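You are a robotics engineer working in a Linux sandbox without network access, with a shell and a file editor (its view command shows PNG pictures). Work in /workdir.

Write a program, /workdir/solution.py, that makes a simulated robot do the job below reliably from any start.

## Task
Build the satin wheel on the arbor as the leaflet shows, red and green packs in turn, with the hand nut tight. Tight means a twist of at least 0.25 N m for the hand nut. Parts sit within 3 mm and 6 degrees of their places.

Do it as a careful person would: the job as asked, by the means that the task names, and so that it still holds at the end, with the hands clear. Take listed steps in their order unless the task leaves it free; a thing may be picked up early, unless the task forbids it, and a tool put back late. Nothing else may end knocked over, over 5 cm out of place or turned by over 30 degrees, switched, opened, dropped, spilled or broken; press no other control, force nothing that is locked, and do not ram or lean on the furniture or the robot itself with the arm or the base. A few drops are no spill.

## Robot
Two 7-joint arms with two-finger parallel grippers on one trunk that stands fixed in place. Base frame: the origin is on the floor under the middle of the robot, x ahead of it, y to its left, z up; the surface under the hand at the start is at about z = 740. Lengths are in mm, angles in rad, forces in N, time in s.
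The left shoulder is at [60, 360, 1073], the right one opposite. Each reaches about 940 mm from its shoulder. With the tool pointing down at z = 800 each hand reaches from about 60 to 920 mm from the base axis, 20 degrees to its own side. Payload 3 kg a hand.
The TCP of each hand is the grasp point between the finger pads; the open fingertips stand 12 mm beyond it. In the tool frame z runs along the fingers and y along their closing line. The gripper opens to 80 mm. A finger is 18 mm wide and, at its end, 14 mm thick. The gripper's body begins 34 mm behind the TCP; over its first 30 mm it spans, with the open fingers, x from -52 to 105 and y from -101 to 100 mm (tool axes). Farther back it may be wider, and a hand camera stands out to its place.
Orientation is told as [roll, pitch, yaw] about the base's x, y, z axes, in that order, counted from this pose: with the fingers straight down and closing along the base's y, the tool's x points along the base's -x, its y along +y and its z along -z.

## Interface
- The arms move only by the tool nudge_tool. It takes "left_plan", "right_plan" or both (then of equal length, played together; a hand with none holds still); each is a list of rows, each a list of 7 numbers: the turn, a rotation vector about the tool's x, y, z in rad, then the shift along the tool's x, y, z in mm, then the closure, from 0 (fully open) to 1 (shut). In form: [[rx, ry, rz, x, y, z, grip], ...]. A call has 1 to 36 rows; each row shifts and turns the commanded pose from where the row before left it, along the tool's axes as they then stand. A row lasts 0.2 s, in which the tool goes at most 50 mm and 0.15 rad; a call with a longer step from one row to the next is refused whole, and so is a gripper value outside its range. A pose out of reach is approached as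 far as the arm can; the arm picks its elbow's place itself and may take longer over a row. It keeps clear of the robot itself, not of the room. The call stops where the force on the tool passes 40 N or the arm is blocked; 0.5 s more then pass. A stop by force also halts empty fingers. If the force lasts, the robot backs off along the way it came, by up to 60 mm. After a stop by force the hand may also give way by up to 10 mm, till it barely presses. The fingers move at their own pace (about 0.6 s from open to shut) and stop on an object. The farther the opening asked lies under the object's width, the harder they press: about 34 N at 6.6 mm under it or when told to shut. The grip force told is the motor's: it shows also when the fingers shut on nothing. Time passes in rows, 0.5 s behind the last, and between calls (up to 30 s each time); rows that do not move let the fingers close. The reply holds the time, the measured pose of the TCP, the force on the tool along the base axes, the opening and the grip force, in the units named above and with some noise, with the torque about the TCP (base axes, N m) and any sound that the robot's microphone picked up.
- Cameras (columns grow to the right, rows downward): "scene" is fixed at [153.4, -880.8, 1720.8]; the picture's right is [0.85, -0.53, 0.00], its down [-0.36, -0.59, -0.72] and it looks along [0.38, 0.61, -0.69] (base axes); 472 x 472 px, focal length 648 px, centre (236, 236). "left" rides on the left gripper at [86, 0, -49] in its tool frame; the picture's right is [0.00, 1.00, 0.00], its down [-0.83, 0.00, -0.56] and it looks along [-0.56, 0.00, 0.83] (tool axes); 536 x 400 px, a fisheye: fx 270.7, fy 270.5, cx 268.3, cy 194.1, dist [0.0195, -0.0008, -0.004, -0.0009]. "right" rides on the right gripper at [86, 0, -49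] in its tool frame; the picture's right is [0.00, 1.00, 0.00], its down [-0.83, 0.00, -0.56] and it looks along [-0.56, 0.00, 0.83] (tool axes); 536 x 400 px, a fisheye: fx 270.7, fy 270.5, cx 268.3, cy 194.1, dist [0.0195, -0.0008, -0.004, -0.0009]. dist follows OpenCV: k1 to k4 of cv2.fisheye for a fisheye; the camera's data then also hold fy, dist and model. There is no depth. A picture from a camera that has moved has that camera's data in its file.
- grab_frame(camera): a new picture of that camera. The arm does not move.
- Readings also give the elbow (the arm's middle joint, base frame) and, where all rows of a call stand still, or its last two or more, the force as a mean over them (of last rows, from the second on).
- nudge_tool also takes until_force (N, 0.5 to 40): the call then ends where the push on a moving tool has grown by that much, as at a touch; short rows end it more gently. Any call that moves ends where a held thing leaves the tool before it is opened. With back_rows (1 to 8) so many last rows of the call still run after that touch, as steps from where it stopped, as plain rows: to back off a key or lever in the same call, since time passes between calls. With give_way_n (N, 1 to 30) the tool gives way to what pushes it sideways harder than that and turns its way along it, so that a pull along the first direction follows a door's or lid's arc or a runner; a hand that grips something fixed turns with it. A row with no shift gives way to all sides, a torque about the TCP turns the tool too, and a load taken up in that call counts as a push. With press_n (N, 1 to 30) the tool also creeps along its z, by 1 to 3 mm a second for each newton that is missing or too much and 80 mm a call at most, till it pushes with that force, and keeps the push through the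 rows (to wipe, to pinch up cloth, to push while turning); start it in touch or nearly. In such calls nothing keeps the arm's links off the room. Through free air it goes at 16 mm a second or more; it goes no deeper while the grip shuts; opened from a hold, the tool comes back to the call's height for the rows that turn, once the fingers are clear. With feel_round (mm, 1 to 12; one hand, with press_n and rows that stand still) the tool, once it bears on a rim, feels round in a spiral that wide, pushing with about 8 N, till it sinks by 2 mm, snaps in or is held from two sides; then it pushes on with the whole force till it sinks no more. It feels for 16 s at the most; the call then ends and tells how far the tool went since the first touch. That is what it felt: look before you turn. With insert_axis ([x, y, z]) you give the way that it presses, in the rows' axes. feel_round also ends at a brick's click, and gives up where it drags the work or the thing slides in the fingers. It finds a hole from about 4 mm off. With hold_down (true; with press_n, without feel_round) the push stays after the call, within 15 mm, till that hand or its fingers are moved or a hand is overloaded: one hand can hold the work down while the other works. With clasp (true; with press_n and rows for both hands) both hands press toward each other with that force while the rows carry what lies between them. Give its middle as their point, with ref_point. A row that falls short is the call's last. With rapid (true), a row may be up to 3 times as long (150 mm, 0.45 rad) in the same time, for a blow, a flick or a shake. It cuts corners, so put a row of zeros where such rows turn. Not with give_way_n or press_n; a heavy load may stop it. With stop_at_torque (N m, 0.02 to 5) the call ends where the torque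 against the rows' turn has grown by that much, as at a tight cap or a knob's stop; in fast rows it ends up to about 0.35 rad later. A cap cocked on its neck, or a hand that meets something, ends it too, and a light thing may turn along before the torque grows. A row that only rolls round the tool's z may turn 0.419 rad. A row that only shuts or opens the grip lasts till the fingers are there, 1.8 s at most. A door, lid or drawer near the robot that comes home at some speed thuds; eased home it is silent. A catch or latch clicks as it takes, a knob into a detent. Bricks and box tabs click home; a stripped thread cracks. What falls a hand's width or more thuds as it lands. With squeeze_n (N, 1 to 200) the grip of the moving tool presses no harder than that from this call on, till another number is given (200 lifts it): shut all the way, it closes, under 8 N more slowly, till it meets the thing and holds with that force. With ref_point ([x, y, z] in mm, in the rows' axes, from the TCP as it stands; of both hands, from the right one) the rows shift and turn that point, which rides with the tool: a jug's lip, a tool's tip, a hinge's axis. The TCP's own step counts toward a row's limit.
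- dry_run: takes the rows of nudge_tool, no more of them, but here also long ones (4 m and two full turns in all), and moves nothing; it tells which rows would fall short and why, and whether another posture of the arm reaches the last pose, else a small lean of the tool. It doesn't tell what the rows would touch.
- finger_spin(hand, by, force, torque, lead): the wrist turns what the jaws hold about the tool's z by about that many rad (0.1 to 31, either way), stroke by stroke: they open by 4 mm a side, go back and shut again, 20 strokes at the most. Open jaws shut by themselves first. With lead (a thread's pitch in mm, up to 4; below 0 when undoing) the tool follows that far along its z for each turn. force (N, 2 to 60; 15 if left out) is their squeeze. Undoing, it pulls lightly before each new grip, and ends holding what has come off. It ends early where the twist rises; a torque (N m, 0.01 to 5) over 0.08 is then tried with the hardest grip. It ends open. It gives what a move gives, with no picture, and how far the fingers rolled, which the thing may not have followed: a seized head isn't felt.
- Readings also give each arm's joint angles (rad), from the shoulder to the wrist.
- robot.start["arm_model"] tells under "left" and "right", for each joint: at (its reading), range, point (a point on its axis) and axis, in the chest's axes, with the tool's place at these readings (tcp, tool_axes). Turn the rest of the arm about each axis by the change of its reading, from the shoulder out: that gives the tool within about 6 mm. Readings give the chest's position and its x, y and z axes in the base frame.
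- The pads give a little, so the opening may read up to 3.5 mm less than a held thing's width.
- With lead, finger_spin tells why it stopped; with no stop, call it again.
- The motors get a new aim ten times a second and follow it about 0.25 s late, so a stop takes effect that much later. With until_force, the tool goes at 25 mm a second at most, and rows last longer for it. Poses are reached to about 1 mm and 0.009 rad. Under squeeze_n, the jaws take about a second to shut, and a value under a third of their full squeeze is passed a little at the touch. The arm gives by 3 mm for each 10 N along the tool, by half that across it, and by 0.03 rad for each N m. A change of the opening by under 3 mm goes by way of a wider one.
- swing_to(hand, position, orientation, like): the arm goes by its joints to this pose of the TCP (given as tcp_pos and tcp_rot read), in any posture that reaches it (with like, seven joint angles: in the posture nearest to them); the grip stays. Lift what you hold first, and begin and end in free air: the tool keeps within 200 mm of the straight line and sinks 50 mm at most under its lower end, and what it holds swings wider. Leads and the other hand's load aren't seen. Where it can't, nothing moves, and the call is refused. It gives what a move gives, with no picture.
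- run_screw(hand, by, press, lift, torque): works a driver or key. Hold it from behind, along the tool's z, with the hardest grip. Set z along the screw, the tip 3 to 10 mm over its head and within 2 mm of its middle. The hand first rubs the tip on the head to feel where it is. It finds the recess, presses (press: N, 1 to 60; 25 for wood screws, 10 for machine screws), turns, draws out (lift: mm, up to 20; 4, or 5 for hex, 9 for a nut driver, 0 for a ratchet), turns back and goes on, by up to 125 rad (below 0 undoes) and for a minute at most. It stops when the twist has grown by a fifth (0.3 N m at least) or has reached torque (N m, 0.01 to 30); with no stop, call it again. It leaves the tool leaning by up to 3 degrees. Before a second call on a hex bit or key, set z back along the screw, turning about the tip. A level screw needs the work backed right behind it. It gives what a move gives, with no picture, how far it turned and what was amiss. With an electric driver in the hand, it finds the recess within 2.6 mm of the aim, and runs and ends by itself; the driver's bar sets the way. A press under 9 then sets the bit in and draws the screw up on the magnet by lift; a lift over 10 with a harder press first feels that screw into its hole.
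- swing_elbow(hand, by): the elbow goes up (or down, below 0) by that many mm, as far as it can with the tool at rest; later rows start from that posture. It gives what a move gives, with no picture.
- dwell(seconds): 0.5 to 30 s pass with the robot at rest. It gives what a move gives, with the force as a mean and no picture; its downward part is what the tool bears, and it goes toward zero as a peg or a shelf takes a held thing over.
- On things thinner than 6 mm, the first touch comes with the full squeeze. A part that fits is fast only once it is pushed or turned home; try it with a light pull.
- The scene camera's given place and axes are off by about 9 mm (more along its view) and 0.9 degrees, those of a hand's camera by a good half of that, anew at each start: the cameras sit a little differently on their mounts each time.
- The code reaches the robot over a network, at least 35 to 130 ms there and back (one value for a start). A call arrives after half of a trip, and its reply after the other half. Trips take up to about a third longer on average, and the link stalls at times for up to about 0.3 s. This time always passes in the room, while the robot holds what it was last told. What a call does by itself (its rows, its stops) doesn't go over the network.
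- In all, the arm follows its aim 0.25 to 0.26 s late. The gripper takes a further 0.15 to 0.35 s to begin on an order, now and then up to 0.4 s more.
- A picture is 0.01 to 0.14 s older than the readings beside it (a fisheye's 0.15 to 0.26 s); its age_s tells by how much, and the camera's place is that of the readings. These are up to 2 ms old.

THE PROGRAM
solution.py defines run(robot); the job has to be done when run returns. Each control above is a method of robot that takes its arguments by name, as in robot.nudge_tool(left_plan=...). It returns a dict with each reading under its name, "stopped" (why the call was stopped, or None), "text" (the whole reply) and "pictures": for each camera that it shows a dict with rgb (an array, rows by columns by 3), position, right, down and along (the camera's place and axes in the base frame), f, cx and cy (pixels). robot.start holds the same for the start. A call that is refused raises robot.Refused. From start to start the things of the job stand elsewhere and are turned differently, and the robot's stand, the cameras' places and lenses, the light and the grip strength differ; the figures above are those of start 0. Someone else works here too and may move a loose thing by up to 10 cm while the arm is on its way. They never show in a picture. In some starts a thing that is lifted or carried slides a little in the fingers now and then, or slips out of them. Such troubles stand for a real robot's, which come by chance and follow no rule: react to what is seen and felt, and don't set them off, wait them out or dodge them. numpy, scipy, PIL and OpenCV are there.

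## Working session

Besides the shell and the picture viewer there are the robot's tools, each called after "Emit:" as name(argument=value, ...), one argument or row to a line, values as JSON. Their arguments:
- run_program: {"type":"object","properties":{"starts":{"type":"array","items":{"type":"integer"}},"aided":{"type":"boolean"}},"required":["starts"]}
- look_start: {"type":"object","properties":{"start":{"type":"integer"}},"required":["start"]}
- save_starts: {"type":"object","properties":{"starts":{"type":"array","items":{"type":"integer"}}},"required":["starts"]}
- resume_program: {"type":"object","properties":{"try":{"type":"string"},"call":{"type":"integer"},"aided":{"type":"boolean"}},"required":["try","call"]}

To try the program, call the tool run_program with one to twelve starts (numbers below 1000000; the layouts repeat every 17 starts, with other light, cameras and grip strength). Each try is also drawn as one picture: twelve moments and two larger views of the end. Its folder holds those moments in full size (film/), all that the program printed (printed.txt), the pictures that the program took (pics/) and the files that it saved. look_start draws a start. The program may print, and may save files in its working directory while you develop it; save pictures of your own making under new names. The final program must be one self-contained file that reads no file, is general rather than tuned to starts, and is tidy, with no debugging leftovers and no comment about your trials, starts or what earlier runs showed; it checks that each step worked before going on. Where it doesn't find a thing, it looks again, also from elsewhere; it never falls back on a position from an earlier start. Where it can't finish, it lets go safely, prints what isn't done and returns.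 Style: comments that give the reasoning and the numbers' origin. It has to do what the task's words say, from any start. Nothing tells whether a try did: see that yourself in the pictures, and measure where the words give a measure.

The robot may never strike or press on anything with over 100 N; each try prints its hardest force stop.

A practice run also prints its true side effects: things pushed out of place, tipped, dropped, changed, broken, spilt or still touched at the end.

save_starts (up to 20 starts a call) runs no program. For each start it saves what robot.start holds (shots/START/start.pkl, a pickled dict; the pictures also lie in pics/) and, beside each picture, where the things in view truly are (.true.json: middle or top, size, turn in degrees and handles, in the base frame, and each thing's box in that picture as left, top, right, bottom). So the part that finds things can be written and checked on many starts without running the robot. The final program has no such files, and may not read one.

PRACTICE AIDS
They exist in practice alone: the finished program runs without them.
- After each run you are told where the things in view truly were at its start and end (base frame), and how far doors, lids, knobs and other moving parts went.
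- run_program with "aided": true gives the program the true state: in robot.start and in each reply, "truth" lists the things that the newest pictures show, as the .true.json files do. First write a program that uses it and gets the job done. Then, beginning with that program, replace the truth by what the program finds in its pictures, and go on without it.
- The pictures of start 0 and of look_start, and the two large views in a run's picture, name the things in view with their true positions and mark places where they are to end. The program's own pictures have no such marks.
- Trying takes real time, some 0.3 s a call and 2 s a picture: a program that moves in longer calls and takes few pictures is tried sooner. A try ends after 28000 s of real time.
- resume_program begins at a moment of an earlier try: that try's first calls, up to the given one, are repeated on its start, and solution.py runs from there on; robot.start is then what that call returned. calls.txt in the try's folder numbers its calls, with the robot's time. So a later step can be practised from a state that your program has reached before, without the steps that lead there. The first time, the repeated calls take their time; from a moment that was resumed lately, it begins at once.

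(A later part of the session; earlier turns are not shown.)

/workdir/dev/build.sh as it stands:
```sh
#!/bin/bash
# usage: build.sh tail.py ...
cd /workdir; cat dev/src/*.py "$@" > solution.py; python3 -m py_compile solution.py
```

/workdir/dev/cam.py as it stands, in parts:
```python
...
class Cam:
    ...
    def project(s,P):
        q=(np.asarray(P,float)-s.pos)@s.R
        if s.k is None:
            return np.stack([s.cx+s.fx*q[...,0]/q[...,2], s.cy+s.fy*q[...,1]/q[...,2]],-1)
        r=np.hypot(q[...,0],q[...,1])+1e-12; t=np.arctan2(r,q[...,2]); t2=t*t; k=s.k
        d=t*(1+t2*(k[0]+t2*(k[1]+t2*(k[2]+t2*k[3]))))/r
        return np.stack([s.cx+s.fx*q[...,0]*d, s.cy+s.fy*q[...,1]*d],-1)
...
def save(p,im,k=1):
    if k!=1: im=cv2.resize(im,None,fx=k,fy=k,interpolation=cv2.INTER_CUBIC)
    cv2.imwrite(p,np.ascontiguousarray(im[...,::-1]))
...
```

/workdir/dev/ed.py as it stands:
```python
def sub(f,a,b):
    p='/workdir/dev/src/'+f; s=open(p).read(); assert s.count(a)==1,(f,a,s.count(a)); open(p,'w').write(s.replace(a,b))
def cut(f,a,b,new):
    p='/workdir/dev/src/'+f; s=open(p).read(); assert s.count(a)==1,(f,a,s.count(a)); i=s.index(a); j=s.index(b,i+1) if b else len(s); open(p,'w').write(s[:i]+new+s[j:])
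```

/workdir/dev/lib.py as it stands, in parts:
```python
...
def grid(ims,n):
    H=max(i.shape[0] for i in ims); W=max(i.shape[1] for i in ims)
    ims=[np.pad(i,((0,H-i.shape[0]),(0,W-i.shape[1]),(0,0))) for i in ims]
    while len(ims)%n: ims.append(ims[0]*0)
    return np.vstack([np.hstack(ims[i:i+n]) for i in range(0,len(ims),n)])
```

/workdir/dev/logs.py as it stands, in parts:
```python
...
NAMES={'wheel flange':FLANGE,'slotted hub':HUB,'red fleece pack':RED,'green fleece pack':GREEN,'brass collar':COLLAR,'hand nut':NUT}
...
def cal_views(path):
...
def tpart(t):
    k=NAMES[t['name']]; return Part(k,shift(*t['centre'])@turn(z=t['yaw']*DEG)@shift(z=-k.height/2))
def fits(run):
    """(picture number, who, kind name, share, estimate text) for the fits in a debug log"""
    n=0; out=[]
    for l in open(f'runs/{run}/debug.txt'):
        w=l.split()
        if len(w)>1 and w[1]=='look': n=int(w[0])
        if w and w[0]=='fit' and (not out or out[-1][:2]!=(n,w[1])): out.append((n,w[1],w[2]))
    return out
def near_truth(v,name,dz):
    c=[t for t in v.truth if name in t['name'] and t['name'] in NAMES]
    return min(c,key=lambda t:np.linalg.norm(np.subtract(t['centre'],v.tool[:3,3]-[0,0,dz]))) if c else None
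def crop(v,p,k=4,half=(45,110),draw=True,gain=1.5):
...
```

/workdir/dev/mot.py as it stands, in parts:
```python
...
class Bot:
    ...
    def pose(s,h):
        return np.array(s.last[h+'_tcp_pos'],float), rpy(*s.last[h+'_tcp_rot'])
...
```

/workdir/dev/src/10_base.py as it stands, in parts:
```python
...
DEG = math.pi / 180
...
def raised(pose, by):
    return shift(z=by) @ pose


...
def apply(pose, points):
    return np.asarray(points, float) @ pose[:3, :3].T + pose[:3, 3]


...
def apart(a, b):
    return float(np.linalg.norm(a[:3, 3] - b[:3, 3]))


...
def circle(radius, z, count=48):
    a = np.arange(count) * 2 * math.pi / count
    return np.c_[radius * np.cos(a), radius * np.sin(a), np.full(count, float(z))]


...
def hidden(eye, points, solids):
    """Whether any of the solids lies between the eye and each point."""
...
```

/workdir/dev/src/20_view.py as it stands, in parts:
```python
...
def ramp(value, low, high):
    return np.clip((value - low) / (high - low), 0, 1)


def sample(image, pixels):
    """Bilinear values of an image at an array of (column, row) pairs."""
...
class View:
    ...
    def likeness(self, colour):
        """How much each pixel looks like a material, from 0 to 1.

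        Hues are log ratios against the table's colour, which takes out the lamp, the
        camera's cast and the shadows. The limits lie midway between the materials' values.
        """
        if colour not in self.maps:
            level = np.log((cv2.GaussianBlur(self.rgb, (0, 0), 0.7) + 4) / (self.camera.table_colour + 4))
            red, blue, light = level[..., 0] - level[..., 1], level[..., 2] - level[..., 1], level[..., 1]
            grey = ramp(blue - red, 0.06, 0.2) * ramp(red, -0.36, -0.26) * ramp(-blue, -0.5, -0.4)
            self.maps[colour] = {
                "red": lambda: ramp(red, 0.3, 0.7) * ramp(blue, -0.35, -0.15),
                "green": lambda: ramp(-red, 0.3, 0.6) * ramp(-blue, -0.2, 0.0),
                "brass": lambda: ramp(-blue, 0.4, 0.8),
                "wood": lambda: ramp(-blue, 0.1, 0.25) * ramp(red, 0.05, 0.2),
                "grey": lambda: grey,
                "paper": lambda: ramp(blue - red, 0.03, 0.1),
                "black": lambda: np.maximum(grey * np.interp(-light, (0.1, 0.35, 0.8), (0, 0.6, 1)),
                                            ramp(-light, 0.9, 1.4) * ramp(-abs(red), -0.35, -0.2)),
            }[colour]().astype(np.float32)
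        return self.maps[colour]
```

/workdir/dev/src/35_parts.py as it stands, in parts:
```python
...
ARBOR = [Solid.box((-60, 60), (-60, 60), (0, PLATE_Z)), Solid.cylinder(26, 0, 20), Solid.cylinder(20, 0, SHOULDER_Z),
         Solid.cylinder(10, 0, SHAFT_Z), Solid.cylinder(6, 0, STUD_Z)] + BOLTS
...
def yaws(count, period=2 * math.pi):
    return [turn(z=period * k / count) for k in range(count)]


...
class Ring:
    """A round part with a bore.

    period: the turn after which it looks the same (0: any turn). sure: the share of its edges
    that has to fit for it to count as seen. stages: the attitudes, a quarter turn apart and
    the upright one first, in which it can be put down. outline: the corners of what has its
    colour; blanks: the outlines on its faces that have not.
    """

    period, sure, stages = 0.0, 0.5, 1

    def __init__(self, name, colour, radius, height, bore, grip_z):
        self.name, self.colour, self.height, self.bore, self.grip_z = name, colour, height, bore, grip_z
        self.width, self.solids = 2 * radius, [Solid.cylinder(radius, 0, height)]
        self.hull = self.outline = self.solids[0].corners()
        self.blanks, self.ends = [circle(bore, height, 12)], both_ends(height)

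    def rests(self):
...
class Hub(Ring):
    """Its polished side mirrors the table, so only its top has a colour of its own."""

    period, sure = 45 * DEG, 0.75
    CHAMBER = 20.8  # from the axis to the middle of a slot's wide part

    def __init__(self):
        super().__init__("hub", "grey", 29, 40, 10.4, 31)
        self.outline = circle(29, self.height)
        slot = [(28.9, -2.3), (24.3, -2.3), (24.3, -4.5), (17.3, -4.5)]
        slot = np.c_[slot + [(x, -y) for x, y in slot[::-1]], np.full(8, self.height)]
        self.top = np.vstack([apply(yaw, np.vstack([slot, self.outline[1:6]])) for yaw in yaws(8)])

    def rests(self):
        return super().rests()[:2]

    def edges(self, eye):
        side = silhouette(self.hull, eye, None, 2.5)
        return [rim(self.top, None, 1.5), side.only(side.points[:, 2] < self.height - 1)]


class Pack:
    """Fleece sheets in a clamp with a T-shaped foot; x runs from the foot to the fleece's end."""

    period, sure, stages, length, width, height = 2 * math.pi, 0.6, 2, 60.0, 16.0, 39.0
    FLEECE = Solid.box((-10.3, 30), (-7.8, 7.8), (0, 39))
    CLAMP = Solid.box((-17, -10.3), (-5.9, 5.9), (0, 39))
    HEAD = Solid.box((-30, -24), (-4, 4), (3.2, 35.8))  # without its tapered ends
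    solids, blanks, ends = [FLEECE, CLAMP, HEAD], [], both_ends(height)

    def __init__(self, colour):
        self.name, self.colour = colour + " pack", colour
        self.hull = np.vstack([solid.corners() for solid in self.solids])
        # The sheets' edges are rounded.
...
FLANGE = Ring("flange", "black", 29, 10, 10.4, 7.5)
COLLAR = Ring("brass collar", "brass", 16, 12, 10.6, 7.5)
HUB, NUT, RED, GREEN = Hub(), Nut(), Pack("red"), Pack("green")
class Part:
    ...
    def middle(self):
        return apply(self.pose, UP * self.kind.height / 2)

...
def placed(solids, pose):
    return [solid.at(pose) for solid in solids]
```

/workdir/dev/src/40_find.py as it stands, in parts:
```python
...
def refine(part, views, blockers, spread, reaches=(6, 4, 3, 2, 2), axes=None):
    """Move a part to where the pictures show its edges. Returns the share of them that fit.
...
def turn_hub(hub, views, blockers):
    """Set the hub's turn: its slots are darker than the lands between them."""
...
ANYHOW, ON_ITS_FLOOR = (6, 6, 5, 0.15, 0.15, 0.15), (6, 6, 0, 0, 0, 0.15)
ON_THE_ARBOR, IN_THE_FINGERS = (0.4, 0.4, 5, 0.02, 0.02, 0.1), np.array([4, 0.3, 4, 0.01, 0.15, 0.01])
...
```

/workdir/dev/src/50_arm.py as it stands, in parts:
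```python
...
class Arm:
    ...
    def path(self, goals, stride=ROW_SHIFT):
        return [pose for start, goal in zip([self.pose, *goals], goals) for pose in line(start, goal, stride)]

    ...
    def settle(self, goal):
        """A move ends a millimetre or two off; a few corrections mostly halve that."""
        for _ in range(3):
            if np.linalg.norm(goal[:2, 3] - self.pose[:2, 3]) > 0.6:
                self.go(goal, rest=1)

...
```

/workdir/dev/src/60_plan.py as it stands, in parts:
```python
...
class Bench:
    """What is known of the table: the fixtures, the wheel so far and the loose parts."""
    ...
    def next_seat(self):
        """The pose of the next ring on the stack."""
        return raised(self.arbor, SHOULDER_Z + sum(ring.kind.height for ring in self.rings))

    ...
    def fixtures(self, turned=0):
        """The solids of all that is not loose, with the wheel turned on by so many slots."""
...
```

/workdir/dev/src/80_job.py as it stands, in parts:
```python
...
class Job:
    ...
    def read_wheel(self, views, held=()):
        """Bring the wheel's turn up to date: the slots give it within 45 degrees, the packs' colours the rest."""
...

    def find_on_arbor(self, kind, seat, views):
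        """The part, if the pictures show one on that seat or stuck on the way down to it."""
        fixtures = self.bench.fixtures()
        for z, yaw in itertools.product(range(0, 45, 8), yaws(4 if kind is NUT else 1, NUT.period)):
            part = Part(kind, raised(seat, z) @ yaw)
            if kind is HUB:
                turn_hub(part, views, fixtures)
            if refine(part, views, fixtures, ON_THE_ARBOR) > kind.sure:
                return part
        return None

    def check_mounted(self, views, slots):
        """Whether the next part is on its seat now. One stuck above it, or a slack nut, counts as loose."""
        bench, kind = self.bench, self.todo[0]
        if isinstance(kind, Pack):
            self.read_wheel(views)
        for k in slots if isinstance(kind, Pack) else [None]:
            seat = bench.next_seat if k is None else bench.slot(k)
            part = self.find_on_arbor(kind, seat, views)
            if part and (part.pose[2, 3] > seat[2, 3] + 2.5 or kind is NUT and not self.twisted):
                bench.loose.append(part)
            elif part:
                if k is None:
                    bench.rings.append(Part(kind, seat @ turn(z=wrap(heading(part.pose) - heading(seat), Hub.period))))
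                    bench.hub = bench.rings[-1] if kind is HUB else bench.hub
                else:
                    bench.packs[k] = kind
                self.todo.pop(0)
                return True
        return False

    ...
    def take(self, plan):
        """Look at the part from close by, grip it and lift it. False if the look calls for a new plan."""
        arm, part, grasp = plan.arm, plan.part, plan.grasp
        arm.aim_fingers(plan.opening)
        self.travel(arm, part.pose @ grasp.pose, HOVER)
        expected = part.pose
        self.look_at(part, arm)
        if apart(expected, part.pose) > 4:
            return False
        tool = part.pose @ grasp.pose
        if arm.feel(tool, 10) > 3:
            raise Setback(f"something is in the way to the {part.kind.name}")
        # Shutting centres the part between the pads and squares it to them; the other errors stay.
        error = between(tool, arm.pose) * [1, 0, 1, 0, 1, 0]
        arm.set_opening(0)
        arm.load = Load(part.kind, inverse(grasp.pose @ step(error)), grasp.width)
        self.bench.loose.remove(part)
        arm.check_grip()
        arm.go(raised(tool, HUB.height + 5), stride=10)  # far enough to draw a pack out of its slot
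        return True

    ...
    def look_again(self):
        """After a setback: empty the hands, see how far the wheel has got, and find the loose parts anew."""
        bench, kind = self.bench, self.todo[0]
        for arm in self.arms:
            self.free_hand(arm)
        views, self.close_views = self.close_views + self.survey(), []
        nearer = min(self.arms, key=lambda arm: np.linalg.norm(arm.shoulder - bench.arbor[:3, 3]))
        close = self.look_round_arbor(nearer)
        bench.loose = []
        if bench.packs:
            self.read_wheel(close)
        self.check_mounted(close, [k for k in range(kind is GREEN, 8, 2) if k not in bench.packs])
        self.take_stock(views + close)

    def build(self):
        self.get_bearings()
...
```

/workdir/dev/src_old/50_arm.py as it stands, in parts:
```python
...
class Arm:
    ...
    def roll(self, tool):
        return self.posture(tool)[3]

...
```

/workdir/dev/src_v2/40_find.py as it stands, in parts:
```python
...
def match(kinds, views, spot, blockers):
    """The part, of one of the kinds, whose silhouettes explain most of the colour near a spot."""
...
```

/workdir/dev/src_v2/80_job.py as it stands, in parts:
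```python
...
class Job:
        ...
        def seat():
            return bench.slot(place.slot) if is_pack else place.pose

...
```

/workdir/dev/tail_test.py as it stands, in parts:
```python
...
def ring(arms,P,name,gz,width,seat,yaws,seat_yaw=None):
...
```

```bash
cd /workdir && cat dev/lib.py | head -20; cat dev/ed.py; cat > dev/t34.py <<'E'
exec(open('/workdir/dev/logs.py').read())
import glob,os
want=sys.argv[1]
for run in sorted(glob.glob('runs/01[2378]_start*')+glob.glob('runs/0[2-9]*_start*')):
    if not os.path.exists(run+'/rec.pkl'): continue
    F=[f for f in fits(run[5:]) if f[2]==want.split()[0]]
    if not F: continue
    V,arms,arbor,_=cal_views(run); out=[]
    for n,who,_ in F:
        if who not in('look_at','find_on_arbor','check_load'): continue
        v=[v for v in V if v.n==n][0]; t=near_truth(v,want.split()[-1],{'look_at':60,'find_on_arbor':60,'check_load':8}[who])
        if t is None or t['tilt']>3: continue
        p=tpart(t)
        if apart(p.pose,v.tool)>130: continue
        if who=='check_load': s=refine(p,[v],placed(ARBOR,arbor),IN_THE_FINGERS/3,(3,2),v.tool)
        else: s=refine(p,[v],placed(ARBOR,arbor),ON_THE_ARBOR if who=='find_on_arbor' else ON_ITS_FLOOR)
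        out.append(f'{who[:4]} {s:.2f}')
    print(run[5:],' '.join(out),flush=True)
E
python3 dev/t34.py "brass collar"
python3 - <<'E'
exec(open('/workdir/dev/ed.py').read())
sub('20_view.py','''"brass": lambda: ramp(-blue, 0.4, 0.8),''','''"brass": lambda: ramp(0.45 * glare - blue, 0.4, 0.75),''')
sub('20_view.py','''            self.maps[colour] = {''','''            glare = ramp(self.rgb[..., 1], 170, 250)  # a glint is clipped, which makes it paler
            self.maps[colour] = {''')
E
echo; python3 dev/t34.py "brass collar"
```

```text
import glob, json, pickle, sys, time
from PIL import Image
for f in sorted(glob.glob('/workdir/dev/src/*.py')): exec(compile(open(f).read(),f,'exec'))
np.set_printoptions(suppress=True,linewidth=200,precision=3)
def save(p,im,k=1):
    im=np.clip(im,0,255).astype(np.uint8)
    if k!=1: im=cv2.resize(im,None,fx=k,fy=k,interpolation=cv2.INTER_CUBIC)
    cv2.imwrite(p,np.ascontiguousarray(im[...,::-1]))
def grid(ims,n):
    H=max(i.shape[0] for i in ims); W=max(i.shape[1] for i in ims)
    ims=[np.pad(i,((0,H-i.shape[0]),(0,W-i.shape[1]),(0,0))) for i in ims]
    while len(ims)%n: ims.append(ims[0]*0)
    return np.vstack([np.hstack(ims[i:i+n]) for i in range(0,len(ims),n)])
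def sub(f,a,b):
    p='/workdir/dev/src/'+f; s=open(p).read(); assert s.count(a)==1,(f,a,s.count(a)); open(p,'w').write(s.replace(a,b))
def cut(f,a,b,new):
    p='/workdir/dev/src/'+f; s=open(p).read(); assert s.count(a)==1,(f,a,s.count(a)); i=s.index(a); j=s.index(b,i+1) if b else len(s); open(p,'w').write(s[:i]+new+s[j:])
012_start1 look 0.58 chec 0.97 look 0.98 look 0.98 chec 0.97 find 0.82
012_start15 look 0.98 chec 1.00 find 0.93
013_start12 look 0.97 chec 0.95 find 0.89
013_start5 look 0.97
017_start13 look 0.53 chec 0.80 find 0.22 find 0.83
017_start14 look 0.97 chec 0.95 find 0.76
017_start4 look 0.97 chec 0.94 find 0.58
017_start8 look 0.97 chec 0.97 find 0.93

012_start1 look 0.95 chec 0.97 look 0.98 look 0.97 chec 1.00 find 0.85
012_start15 look 0.98 chec 1.00 find 0.93
013_start12 look 0.95 chec 0.89 find 0.89
013_start5 look 0.97
017_start13 look 0.95 chec 0.89 find 0.70 find 0.83
017_start14 look 0.97 chec 0.92 find 0.76
017_start4 look 0.97 chec 0.94 find 0.58
017_start8 look 0.97 chec 0.97 find 0.93
```

```bash
cd /workdir && cat > dev/t35.py <<'E'
import glob,re,sys,collections
R=collections.defaultdict(list)
for f in sorted(sum([glob.glob(f'/workdir/runs/{a}*/debug.txt') for a in sys.argv[1:]],[])):
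    cur=None
    for l in list(open(f))+['x']:
        m=re.match(r'\s+fit (\w+) ([a-z ]+) ([\d.]+) moved',l)
        key=m and (m[1],m[2])
        if cur and key!=cur[0]: R[cur[0]].append(cur[1]); cur=None
        if m: cur=(key,max(float(m[3]),cur[1] if cur else 0))
for k in sorted(R):
    v=sorted(R[k])
    if k[0]!='pin_down': print(k,len(v),v[:9])
E
python3 dev/t35.py 012 013 017
```

```text
('check_load', 'brass collar') 10 [0.79, 0.94, 0.94, 1.0, 1.0, 1.0, 1.0, 1.0, 1.0]
('check_load', 'flange') 22 [0.69, 0.85, 0.86, 0.87, 0.88, 0.89, 0.89, 0.9, 0.9]
('check_load', 'green pack') 60 [0.25, 0.76, 0.83, 0.85, 0.86, 0.89, 0.89, 0.9, 0.9]
('check_load', 'hand nut') 19 [0.77, 0.91, 0.94, 0.96, 0.96, 0.96, 0.96, 0.98, 0.98]
('check_load', 'hub') 12 [0.96, 0.96, 0.96, 0.97, 0.97, 0.97, 0.98, 0.98, 0.98]
('check_load', 'red pack') 62 [0.6, 0.75, 0.85, 0.87, 0.88, 0.88, 0.89, 0.9, 0.9]
('find_on_arbor', 'brass collar') 11 [0.04, 0.25, 0.85, 0.86, 0.87, 0.88, 0.88, 0.9, 0.91]
('find_on_arbor', 'flange') 24 [0.11, 0.12, 0.16, 0.51, 0.51, 0.62, 0.62, 0.66, 0.69]
('find_on_arbor', 'green pack') 52 [0.0, 0.0, 0.0, 0.0, 0.0, 0.0, 0.0, 0.01, 0.01]
('find_on_arbor', 'hand nut') 11 [0.04, 0.06, 0.62, 0.69, 0.69, 0.69, 0.73, 0.74, 0.74]
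('find_on_arbor', 'hub') 12 [0.91, 0.93, 0.94, 0.94, 0.95, 0.96, 0.97, 0.97, 0.97]
('find_on_arbor', 'red pack') 52 [0.0, 0.0, 0.0, 0.02, 0.02, 0.91, 0.97, 0.97, 0.97]
('look_at', 'brass collar') 12 [0.52, 0.58, 0.94, 0.95, 0.95, 0.97, 0.97, 0.97, 0.97]
('look_at', 'flange') 26 [0.0, 0.76, 0.81, 0.89, 0.9, 0.91, 0.92, 0.93, 0.95]
('look_at', 'green pack') 81 [0.94, 0.94, 0.94, 0.94, 0.94, 0.95, 0.95, 0.96, 0.96]
('look_at', 'hand nut') 23 [0.73, 0.79, 0.82, 0.83, 0.85, 0.89, 0.9, 0.92, 0.93]
('look_at', 'hub') 12 [0.95, 0.95, 0.95, 0.96, 0.96, 0.97, 0.97, 0.98, 0.98]
('look_at', 'red pack') 77 [0.95, 0.95, 0.96, 0.96, 0.96, 0.96, 0.96, 0.97, 0.97]
('read_wheel', 'hub') 221 [0.73, 0.77, 0.81, 0.83, 0.87, 0.89, 0.89, 0.9, 0.9]
```

```bash
cd /workdir && cat > dev/t36.py <<'E'
exec(open('/workdir/dev/logs.py').read())
import glob,os
def state(v,arbor):
    b=Bench(); b.arbor=arbor
    on=[tpart(t) for t in v.truth if t['name'] in NAMES and np.linalg.norm(np.subtract(t['centre'][:2],arbor[:2,3]))<55 and t['centre'][2]>785]
    b.rings=sorted([p for p in on if isinstance(p.kind,Ring)],key=lambda p:p.middle[2]); return b,[p for p in on if isinstance(p.kind,Pack)]
def best(kind,seat,views,fx):
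    out=[]
    for z,yaw in itertools.product(range(0,45,8),yaws(4 if kind is NUT else 1,NUT.period)):
        p=Part(kind,raised(seat,z)@yaw)
        if kind is HUB: turn_hub(p,views,fx)
        out.append((round(refine(p,views,fx,ON_THE_ARBOR),2),round(p.pose[2,3]-seat[2,3])))
    return max(out)
for run in sys.argv[1:]:
    V,arms,arbor,_=cal_views('runs/'+run); N={f[0] for f in fits(run) if f[1]=='find_on_arbor'}; out=[]
    for v in [V[16],V[17]]+[v for v in V if v.n in N]:
        if not v.truth: continue
        b,packs=state(v,arbor); seq=[FLANGE,HUB,FLANGE,COLLAR,NUT,None]
        if [p.kind for p in b.rings]!=seq[:len(b.rings)] or len(b.rings)==5 or len(b.rings)==2 and len(packs)<7: continue
        k=seq[len(b.rings)]; s=best(k,b.next_seat,[v],b.fixtures()+[s for p in packs for s in p.solids]); out.append(f'{k.name[:3]}{len(b.rings)} {s[0]}@{s[1]}')
    print(run,*out,flush=True)
E
(python3 dev/t36.py 012_start1 012_start15 013_start12 013_start5 > /tmp/a.txt & python3 dev/t36.py 017_start13 017_start14 017_start4 017_start8 > /tmp/b.txt; wait); cat /tmp/a.txt /tmp/b.txt
```

```text
012_start1 fla0 0.12@4 fla0 0.2@-5 fla0 0.14@3 hub1 0.52@-6 fla2 0.26@1 fla2 0.17@17 fla2 0.19@-7 bra3 0.02@34 han4 0.11@8
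012_start15 fla0 0.16@4 fla0 0.19@-5 hub1 0.52@-3 fla2 0.37@-3 fla2 0.05@40 fla2 0.36@-4 bra3 0.05@43 han4 0.08@23
013_start12 fla0 0.13@6 fla0 0.24@-5 hub1 0.49@-1 fla2 0.31@1 fla2 0.42@0 bra3 0.02@13 han4 0.1@9
013_start5 fla0 0.17@5 fla0 0.19@-4 hub1 0.43@-5 fla2 0.42@-3 fla2 0.25@-5 bra3 0.0@42 bra3 0.08@25 han4 0.06@10
017_start13 fla0 0.07@2 fla0 0.15@6 hub1 0.55@1 fla2 0.3@-3 fla2 0.37@10 bra3 0.0@40 han4 0.14@9 han4 0.1@16
017_start14 fla0 0.13@5 fla0 0.18@-5 hub1 0.47@2 fla2 0.24@-4 fla2 0.43@0 bra3 0.05@42 han4 0.11@4
017_start4 fla0 0.17@5 fla0 0.26@-3 fla0 0.22@15 hub1 0.46@-4 fla2 0.37@-2 fla2 0.42@-2 bra3 0.21@39 han4 0.1@7 han4 0.09@16
017_start8 fla0 0.2@6 fla0 0.19@-4 fla0 0.15@14 hub1 0.49@40 fla2 0.31@-3 fla2 0.34@-2 bra3 0.05@40 han4 0.09@18 han4 0.08@17
```

```bash
cd /workdir && grep -H "find_on_arbor flange 0.[56]" runs/01[237]*/debug.txt | cut -c1-150 | awk -F: '!s[$1]++'; cat > dev/t37.py <<'E'
exec(open('/workdir/dev/t36.py').read().split('for run in')[0])
ims=[];Ls=[]
for run in sys.argv[1:]:
    V,arms,arbor,_=cal_views('runs/'+run); N={f[0] for f in fits(run) if f[1]=='find_on_arbor'}; got={}
    for v in [v for v in V if v.n in N]:
        b,packs=state(v,arbor)
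        if (len(b.rings),len(packs)) in((1,0),(2,8),(3,8)): got.setdefault(len(b.rings),v)
    for k in (1,2,3):
        v=got[k]; p=Part(FLANGE,raised(arbor,45 if k==1 else 95)); ims.append(crop(v,p,2,(85,75),draw=False,gain=1.0))
        c=v.project(p.middle); x0,y0=max(0,int(c[0]-85)),min(max(0,int(c[1]-75)),250)
        L=v.likeness('black')[y0:y0+150,x0:x0+170]; ims.append(cv2.resize(np.dstack([L*255]*3).astype(np.uint8),None,fx=2,fy=2))
save('/tmp/c.png',grid(ims,6))
E
python3 dev/t37.py 017_start13 017_start14 017_start4 017_start8
```

```text
runs/012_start13/debug.txt:   fit find_on_arbor flange 0.5 moved [ 0.1  0.   0.4  0.3 -1.  -1.8] [720.1  80.1 790.4] yaw -1.5 lean 1.0 ERR [0.1 0.1 0.
runs/012_start15/debug.txt:   fit find_on_arbor flange 0.62 moved [ 0.2  0.2 -0.7  0.3 -0.1  1.5] [670.2  30.2 839.3] yaw 1.8 lean 0.3 ERR [ 0.2  0.2 
runs/013_start2/debug.txt:   fit find_on_arbor flange 0.66 moved [ 0.  -0.4 -0.9 -0.1  0.9 -1.7] [720.1 -20.4 789.1] yaw -1.4 lean 0.9 ERR [ 0.1 -0.4 
runs/013_start5/debug.txt:   fit find_on_arbor flange 0.69 moved [-0.  -0.  -1.1  0.3  0.   3.4] [669.9  29.9 838.9] yaw 3.7 lean 0.3 ERR [-0.1 -0.1 -
runs/017_start13/debug.txt:   fit find_on_arbor flange 0.62 moved [-0.2 -0.1 -0.2  0.2  0.6  0.2] [719.9  79.9 839.8] yaw 0.4 lean 0.6 ERR [-0.1 -0.1 
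runs/017_start4/debug.txt:   fit find_on_arbor flange 0.51 moved [-0.  -0.   0.3  1.  -0.3 -0.2] [670.  129.8 790.3] yaw -0.1 lean 1.0 ERR [ 0.  -0.2 
```

View /tmp/c.png

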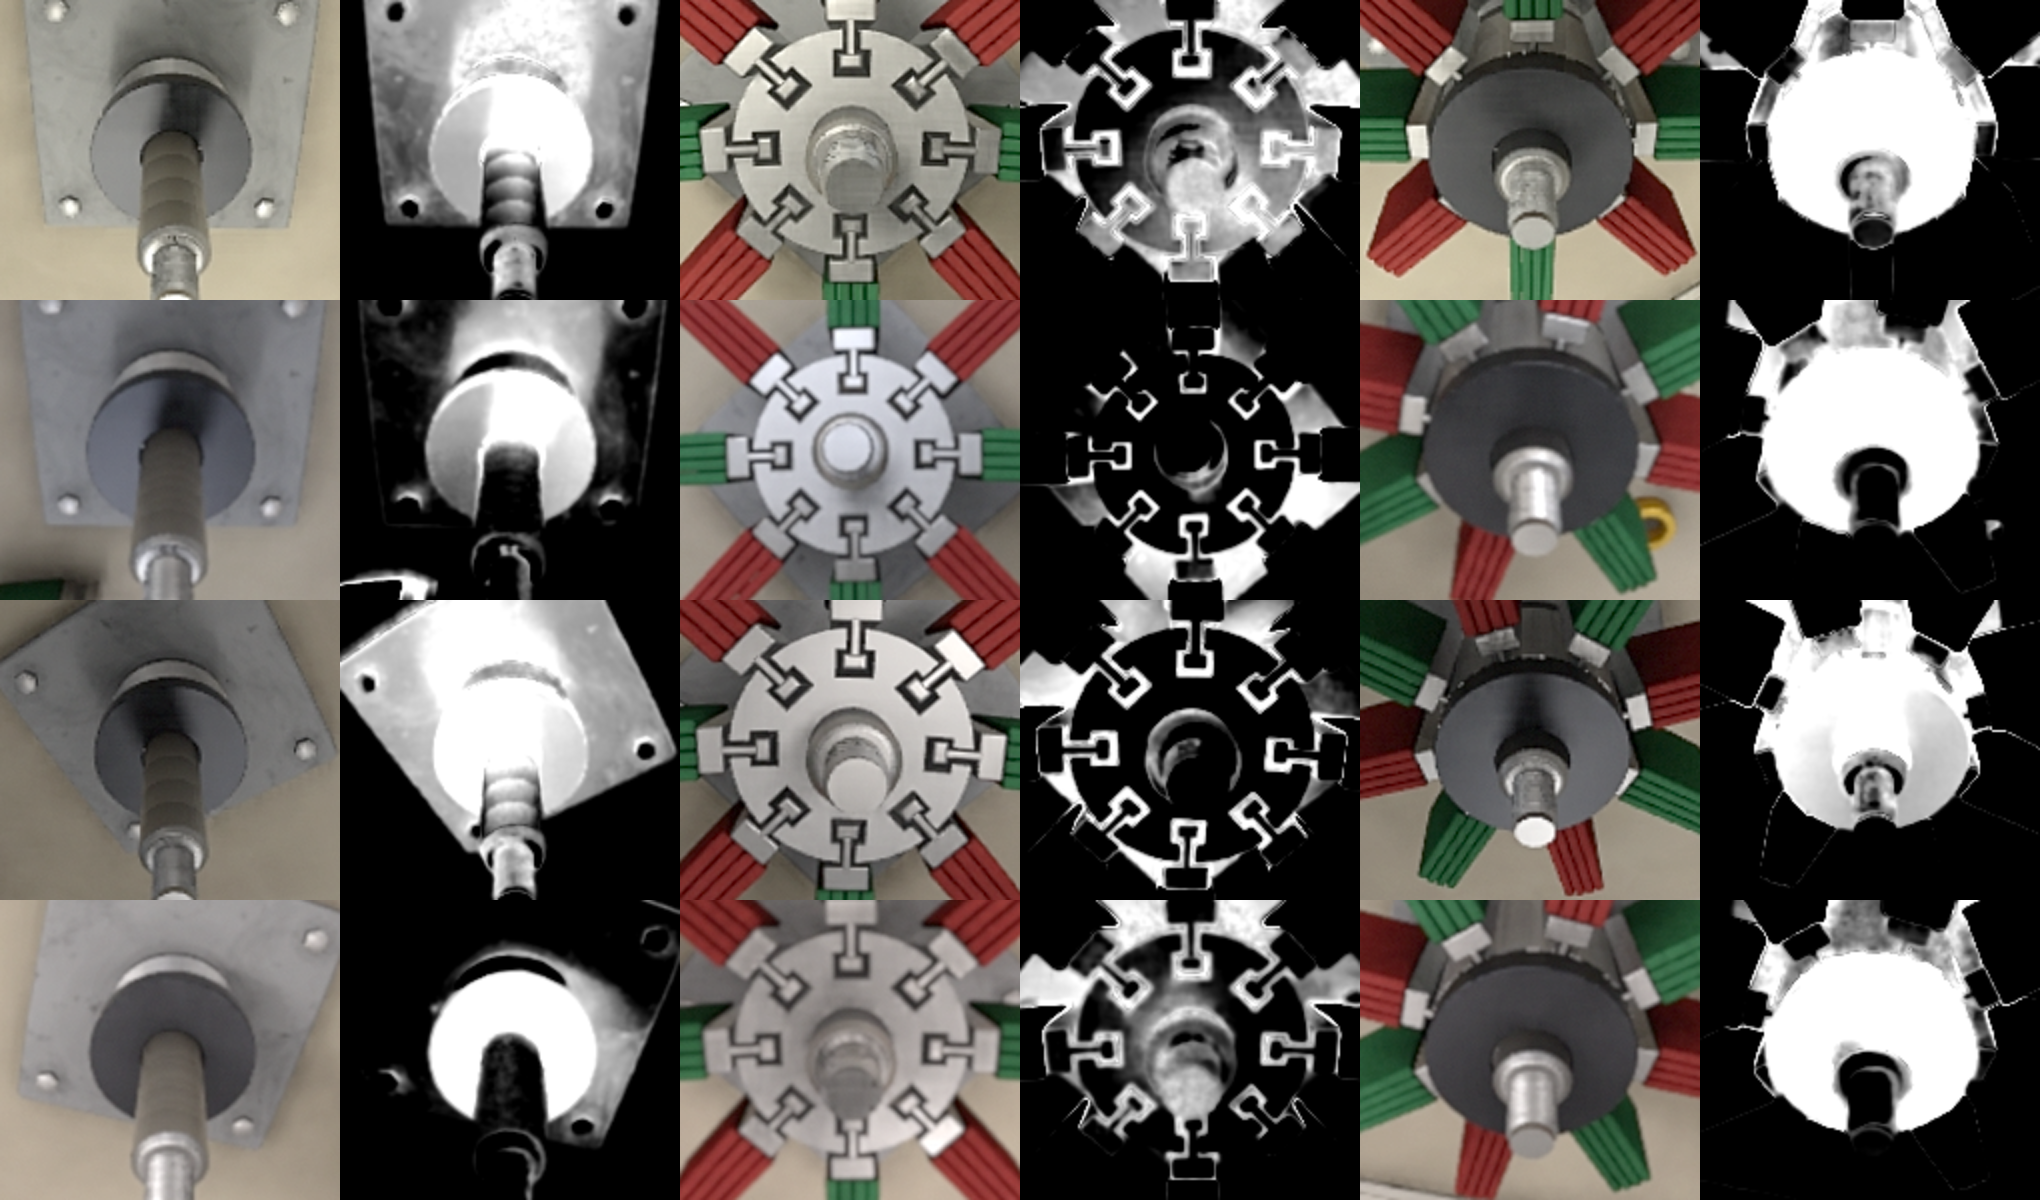

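```bash
cd /workdir && python3 - <<'E'
exec(open('/workdir/dev/ed.py').read())
cut('80_job.py','    def find_on_arbor(','    def check_mounted(','')
sub('80_job.py','self.find_on_arbor(kind, seat, views)','find_on_arbor(kind, seat, views, bench.fixtures())')
open('/workdir/dev/src/40_find.py','a').write('''
def face_colour(ring, views, blockers):
    """How much of a ring's upper face has the ring's colour."""
    face = apply(ring.pose, circle((ring.kind.bore + ring.kind.width / 2) / 2, ring.kind.height))
    return np.concatenate([sample(view.likeness(ring.kind.colour), view.project(face))[~hidden(view.eye, face, blockers)]
                           for view in views]).mean()


def find_on_arbor(kind, seat, views, blockers):
    """The part, if the pictures show one on that seat or stuck on the way down to it."""
    found, best = None, kind.sure_on_arbor
    for z, yaw in itertools.product(range(0, 45, 8), yaws(4 if kind is NUT else 1, NUT.period)):
        part = Part(kind, raised(seat, z) @ yaw)
        if kind is HUB:
            turn_hub(part, views, blockers)
        share = refine(part, views, blockers, ON_THE_ARBOR)
        # The bare hub has a flange's outline, but a bright face.
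        if share > best and (kind is not FLANGE or face_colour(part, views, blockers) > 0.6):
            found, best = part, share
        if best > 0.8:
            break
    return found


''')
sub('35_parts.py','''    period: the turn after which it looks the same (0: any turn). sure: the share of its edges
    that has to fit for it to count as seen. stages: the attitudes, a quarter turn apart and
    the upright one first, in which it can be put down. outline: the corners of what has its
    colour; blanks: the outlines on its faces that have not.
''','''    period: the turn after which it looks the same (0: any turn). sure: the share of its edges
    that has to fit for it to count as seen; on the arbor, half of a ring's outline can be lost in
    the stack's shadow. stages: the attitudes, a quarter turn apart and the upright one first, in
    which it can be put down. outline: the corners of what has its colour; blanks: the outlines on
    its faces that have not.
''')
sub('35_parts.py','period, sure, stages = 0.0, 0.5, 1','period, sure, sure_on_arbor, stages = 0.0, 0.5, 0.37, 1')
sub('35_parts.py','period, sure = 45 * DEG, 0.75','period, sure, sure_on_arbor = 45 * DEG, 0.75, 0.75')
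sub('35_parts.py','''    period, sure, stages, length, width, height = 2 * math.pi, 0.6, 2, 60.0, 16.0, 39.0
''','''    period, sure, sure_on_arbor, stages = 2 * math.pi, 0.6, 0.6, 2
    length, width, height = 60.0, 16.0, 39.0
''')
sub('80_job.py','''        if bench.packs:
            self.read_wheel(close)
        self.check_mounted(close, [k for k in range(kind is GREEN, 8, 2) if k not in bench.packs])
''','''        self.check_mounted(close, [k for k in range(kind is GREEN, 8, 2) if k not in bench.packs])
        if bench.packs and bench.rings[-1] is bench.hub and not bench.loose:  # no flange covers the slots
            self.read_wheel(close)
''')
sub('80_job.py','''        # Shutting centres the part''','''        if part.kind is NUT:
            arm.settle(tool)  # it will be spun about the tool's axis
        # Shutting centres the part''')
E
tail -c 300 dev/src/40_find.py | cat -A | tail -5; grep -n -B4 "^def face_colour" dev/src/40_find.py
cat > dev/t38.py <<'E'
exec(open('/workdir/dev/t36.py').read().split('for run in')[0])
for run in sys.argv[1:]:
    V,arms,arbor,_=cal_views('runs/'+run); N={f[0] for f in fits(run) if f[1]=='find_on_arbor'}; out=[]
    for v in [V[16],V[17]]+[v for v in V if v.n in N]:
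        b,packs=state(v,arbor); seq=[FLANGE,HUB,FLANGE,COLLAR,NUT,None]; ps=[s for p in packs for s in p.solids]
        if [p.kind for p in b.rings]!=seq[:len(b.rings)] or len(b.rings)==2 and 0<len(packs)<8: continue
        k=seq[len(b.rings)]
        if k:
            p=find_on_arbor(k,b.next_seat,[v],b.fixtures()+ps)
            out.append(('FALSE' if p else '-')+(f'({face_colour(Part(k,b.next_seat),[v],b.fixtures()):.2f})' if k is FLANGE and b.rings else ''))
        if b.rings and not(len(b.rings)==2 and packs):
            k=b.rings.pop().kind; p=find_on_arbor(k,b.next_seat,[v],b.fixtures()+ps)
            out.append(f'{k.name[:2]}{p.pose[2,3]-b.next_seat[2,3]:+.1f}'+(f'({face_colour(p,[v],b.fixtures()):.2f})' if k is FLANGE else '') if p else 'MISS'+k.name)
    print(run,*out,flush=True)
E
(python3 dev/t38.py 012_start1 012_start15 013_start12 013_start5 > /tmp/a.txt & python3 dev/t38.py 017_start13 017_start14 017_start4 017_start8 > /tmp/b.txt; wait); cat /tmp/a.txt /tmp/b.txt
```

```text
        if best > 0.8:$
            break$
    return found$
$
$
259-    return parts
260-
261-
262-
263:def face_colour(ring, views, blockers):
012_start1 - - - - fl-0.6(1.00) -(0.21) hu-0.3 -(0.26) - fl-0.7(1.00) - br-0.8 ha-0.3
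012_start15 - - - fl-0.1(1.00) -(0.14) hu+0.1 -(0.36) - fl-0.8(0.66) - br-0.1 ha-0.1
013_start12 - - - fl-0.8(1.00) -(0.22) hu+0.2 -(0.15) - fl-0.0(1.00) - br-0.3 ha-0.4
013_start5 - - - fl-1.4(1.00) -(0.19) hu+0.3 -(0.31) - fl-0.8(0.99) - fl-0.8(0.77) - br-0.2 ha-0.4
017_start13 - - - fl+1.0(0.87) -(0.37) hu+0.7 -(0.47) hu+0.4 -(0.60) - fl-0.2(1.00) - br-0.4 - br-0.2 ha+0.1
017_start14 - - - fl+0.1(0.76) -(0.21) hu+0.1 -(0.16) - fl-0.9(1.00) - br-0.4 ha-0.5
017_start4 - - - - fl+0.3(0.96) -(0.25) hu-0.1 -(0.42) hu+0.1 -(0.24) - fl-0.6(0.87) - br-0.7 - br-0.8 ha-0.4
017_start8 - - - - fl-0.8(0.99) -(0.18) hu+0.0 -(0.34) - fl-0.4(1.00) - br-0.5 - br+0.1 ha-0.3
```

```bash
cd /workdir && cat > dev/t39.py <<'E'
exec(open('/workdir/dev/t36.py').read().split('for run in')[0])
def rough(ring,views,blockers):
    face=apply(ring.pose,circle(Hub.CHAMBER,ring.kind.height,96)); out=[]
    for view in views:
        level=np.log(sample(view.rgb,view.project(face)).sum(axis=1)+10)
        out.append(np.abs(level-np.roll(level,1))[~hidden(view.eye,face,blockers)])
    return np.percentile(np.concatenate(out),[75])[0]
for run in sys.argv[1:]:
    V,arms,arbor,_=cal_views('runs/'+run); N={f[0] for f in fits(run) if f[1] in('find_on_arbor','read_wheel')}; A=[];P=[]
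    for v in V:
        if v.n not in N and not (apart(v.tool,raised(arbor,175))<50 and v.opening>75): continue
        b,packs=state(v,arbor)
        if len(b.rings)==2 and len(packs)>=7 and v.opening>20: A+=[rough(Part(FLANGE,raised(b.next_seat,z)),[v],b.fixtures()) for z in (-7,0,10)]
        if len(b.rings) in(1,3) and v.opening>20: r=b.rings.pop(); P.append(rough(r,[v],b.fixtures()))
    print(run,'absent',np.round(sorted(A)[:5],2),'present',np.round(sorted(P)[-5:],2),flush=True)
E
(python3 dev/t39.py 012_start1 012_start15 013_start12 013_start5 > /tmp/a.txt & python3 dev/t39.py 017_start13 017_start14 017_start4 017_start8 > /tmp/b.txt; wait); cat /tmp/a.txt /tmp/b.txt
```

```text
012_start1 absent [0.17 0.19 0.21 0.22 0.24] present [0.03 0.04]
012_start15 absent [0.16 0.18 0.19 0.19 0.2 ] present [0.02 0.03]
013_start12 absent [0.52 0.58 0.59 0.66 0.78] present [0.02 0.03]
013_start5 absent [0.44 0.46 0.47 0.58 0.64] present [0.03 0.03 0.04 0.04]
017_start13 absent [0.6  0.75 0.83 0.91 1.18] present [0.03 0.05]
017_start14 absent [0.33 0.35 0.37 0.51 0.63] present [0.03 0.05]
017_start4 absent [0.62 0.66 0.68 0.89 0.95] present [0.03 0.06]
017_start8 absent [0.35 0.38 0.54 0.67 0.69] present [0.03 0.03]
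```

```bash
cd /workdir && python3 - <<'E'
exec(open('/workdir/dev/ed.py').read())
cut('40_find.py','\ndef face_colour(','def find_on_arbor(','''def slotted(ring, views, blockers):
    """Whether the hub's slots show on a ring's face. They give steps of over 15 %, a flange's face under 7 %."""
    face, steps = apply(ring.pose, circle(Hub.CHAMBER, ring.kind.height, 96)), []
    for view in views:
        level = np.log(sample(view.rgb, view.project(face)).sum(axis=1) + 10)
        steps += list(np.abs(level - np.roll(level, 1))[~hidden(view.eye, face, blockers)])
    return np.percentile(steps + [0], 75) > 0.1


''')
sub('40_find.py','''        # The bare hub has a flange's outline, but a bright face.
        if share > best and (kind is not FLANGE or face_colour(part, views, blockers) > 0.6):''','''        if share > best and not (kind is FLANGE and slotted(part, views, blockers)):  # the hub has the same outline''')
E
sed -i "s/+(f'({face_colour[^']*' if[^)]*else '')//" dev/t38.py; grep -c face_colour dev/t38.py; sed -i 's/face_colour/slotted/g' dev/t38.py
(python3 dev/t38.py 012_start1 012_start15 013_start12 013_start5 > /tmp/a.txt & python3 dev/t38.py 017_start13 017_start14 017_start4 017_start8 > /tmp/b.txt; wait); cat /tmp/a.txt /tmp/b.txt; dev/build.sh dev/harness.py
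```

```text
0
012_start1 - - - - fl-0.6 - hu-0.3 - - fl-0.7 - br-0.8 ha-0.3
012_start15 - - - fl-0.1 - hu+0.1 - - fl-0.8 - br-0.1 ha-0.1
013_start12 - - - fl-0.8 - hu+0.2 - - fl-0.0 - br-0.3 ha-0.4
013_start5 - - - fl-1.4 - hu+0.3 - - fl-0.8 - fl-0.8 - br-0.2 ha-0.4
017_start13 - - - fl+1.0 - hu+0.7 - hu+0.4 - - fl-0.2 - br-0.4 - br-0.2 ha+0.1
017_start14 - - - fl+0.1 - hu+0.1 - - fl-0.9 - br-0.4 ha-0.5
017_start4 - - - - fl+0.3 - hu-0.1 - hu+0.1 - - fl-0.6 - br-0.7 - br-0.8 ha-0.4
017_start8 - - - - fl-0.8 - hu+0.0 - - fl-0.4 - br-0.5 - br+0.1 ha-0.3
```

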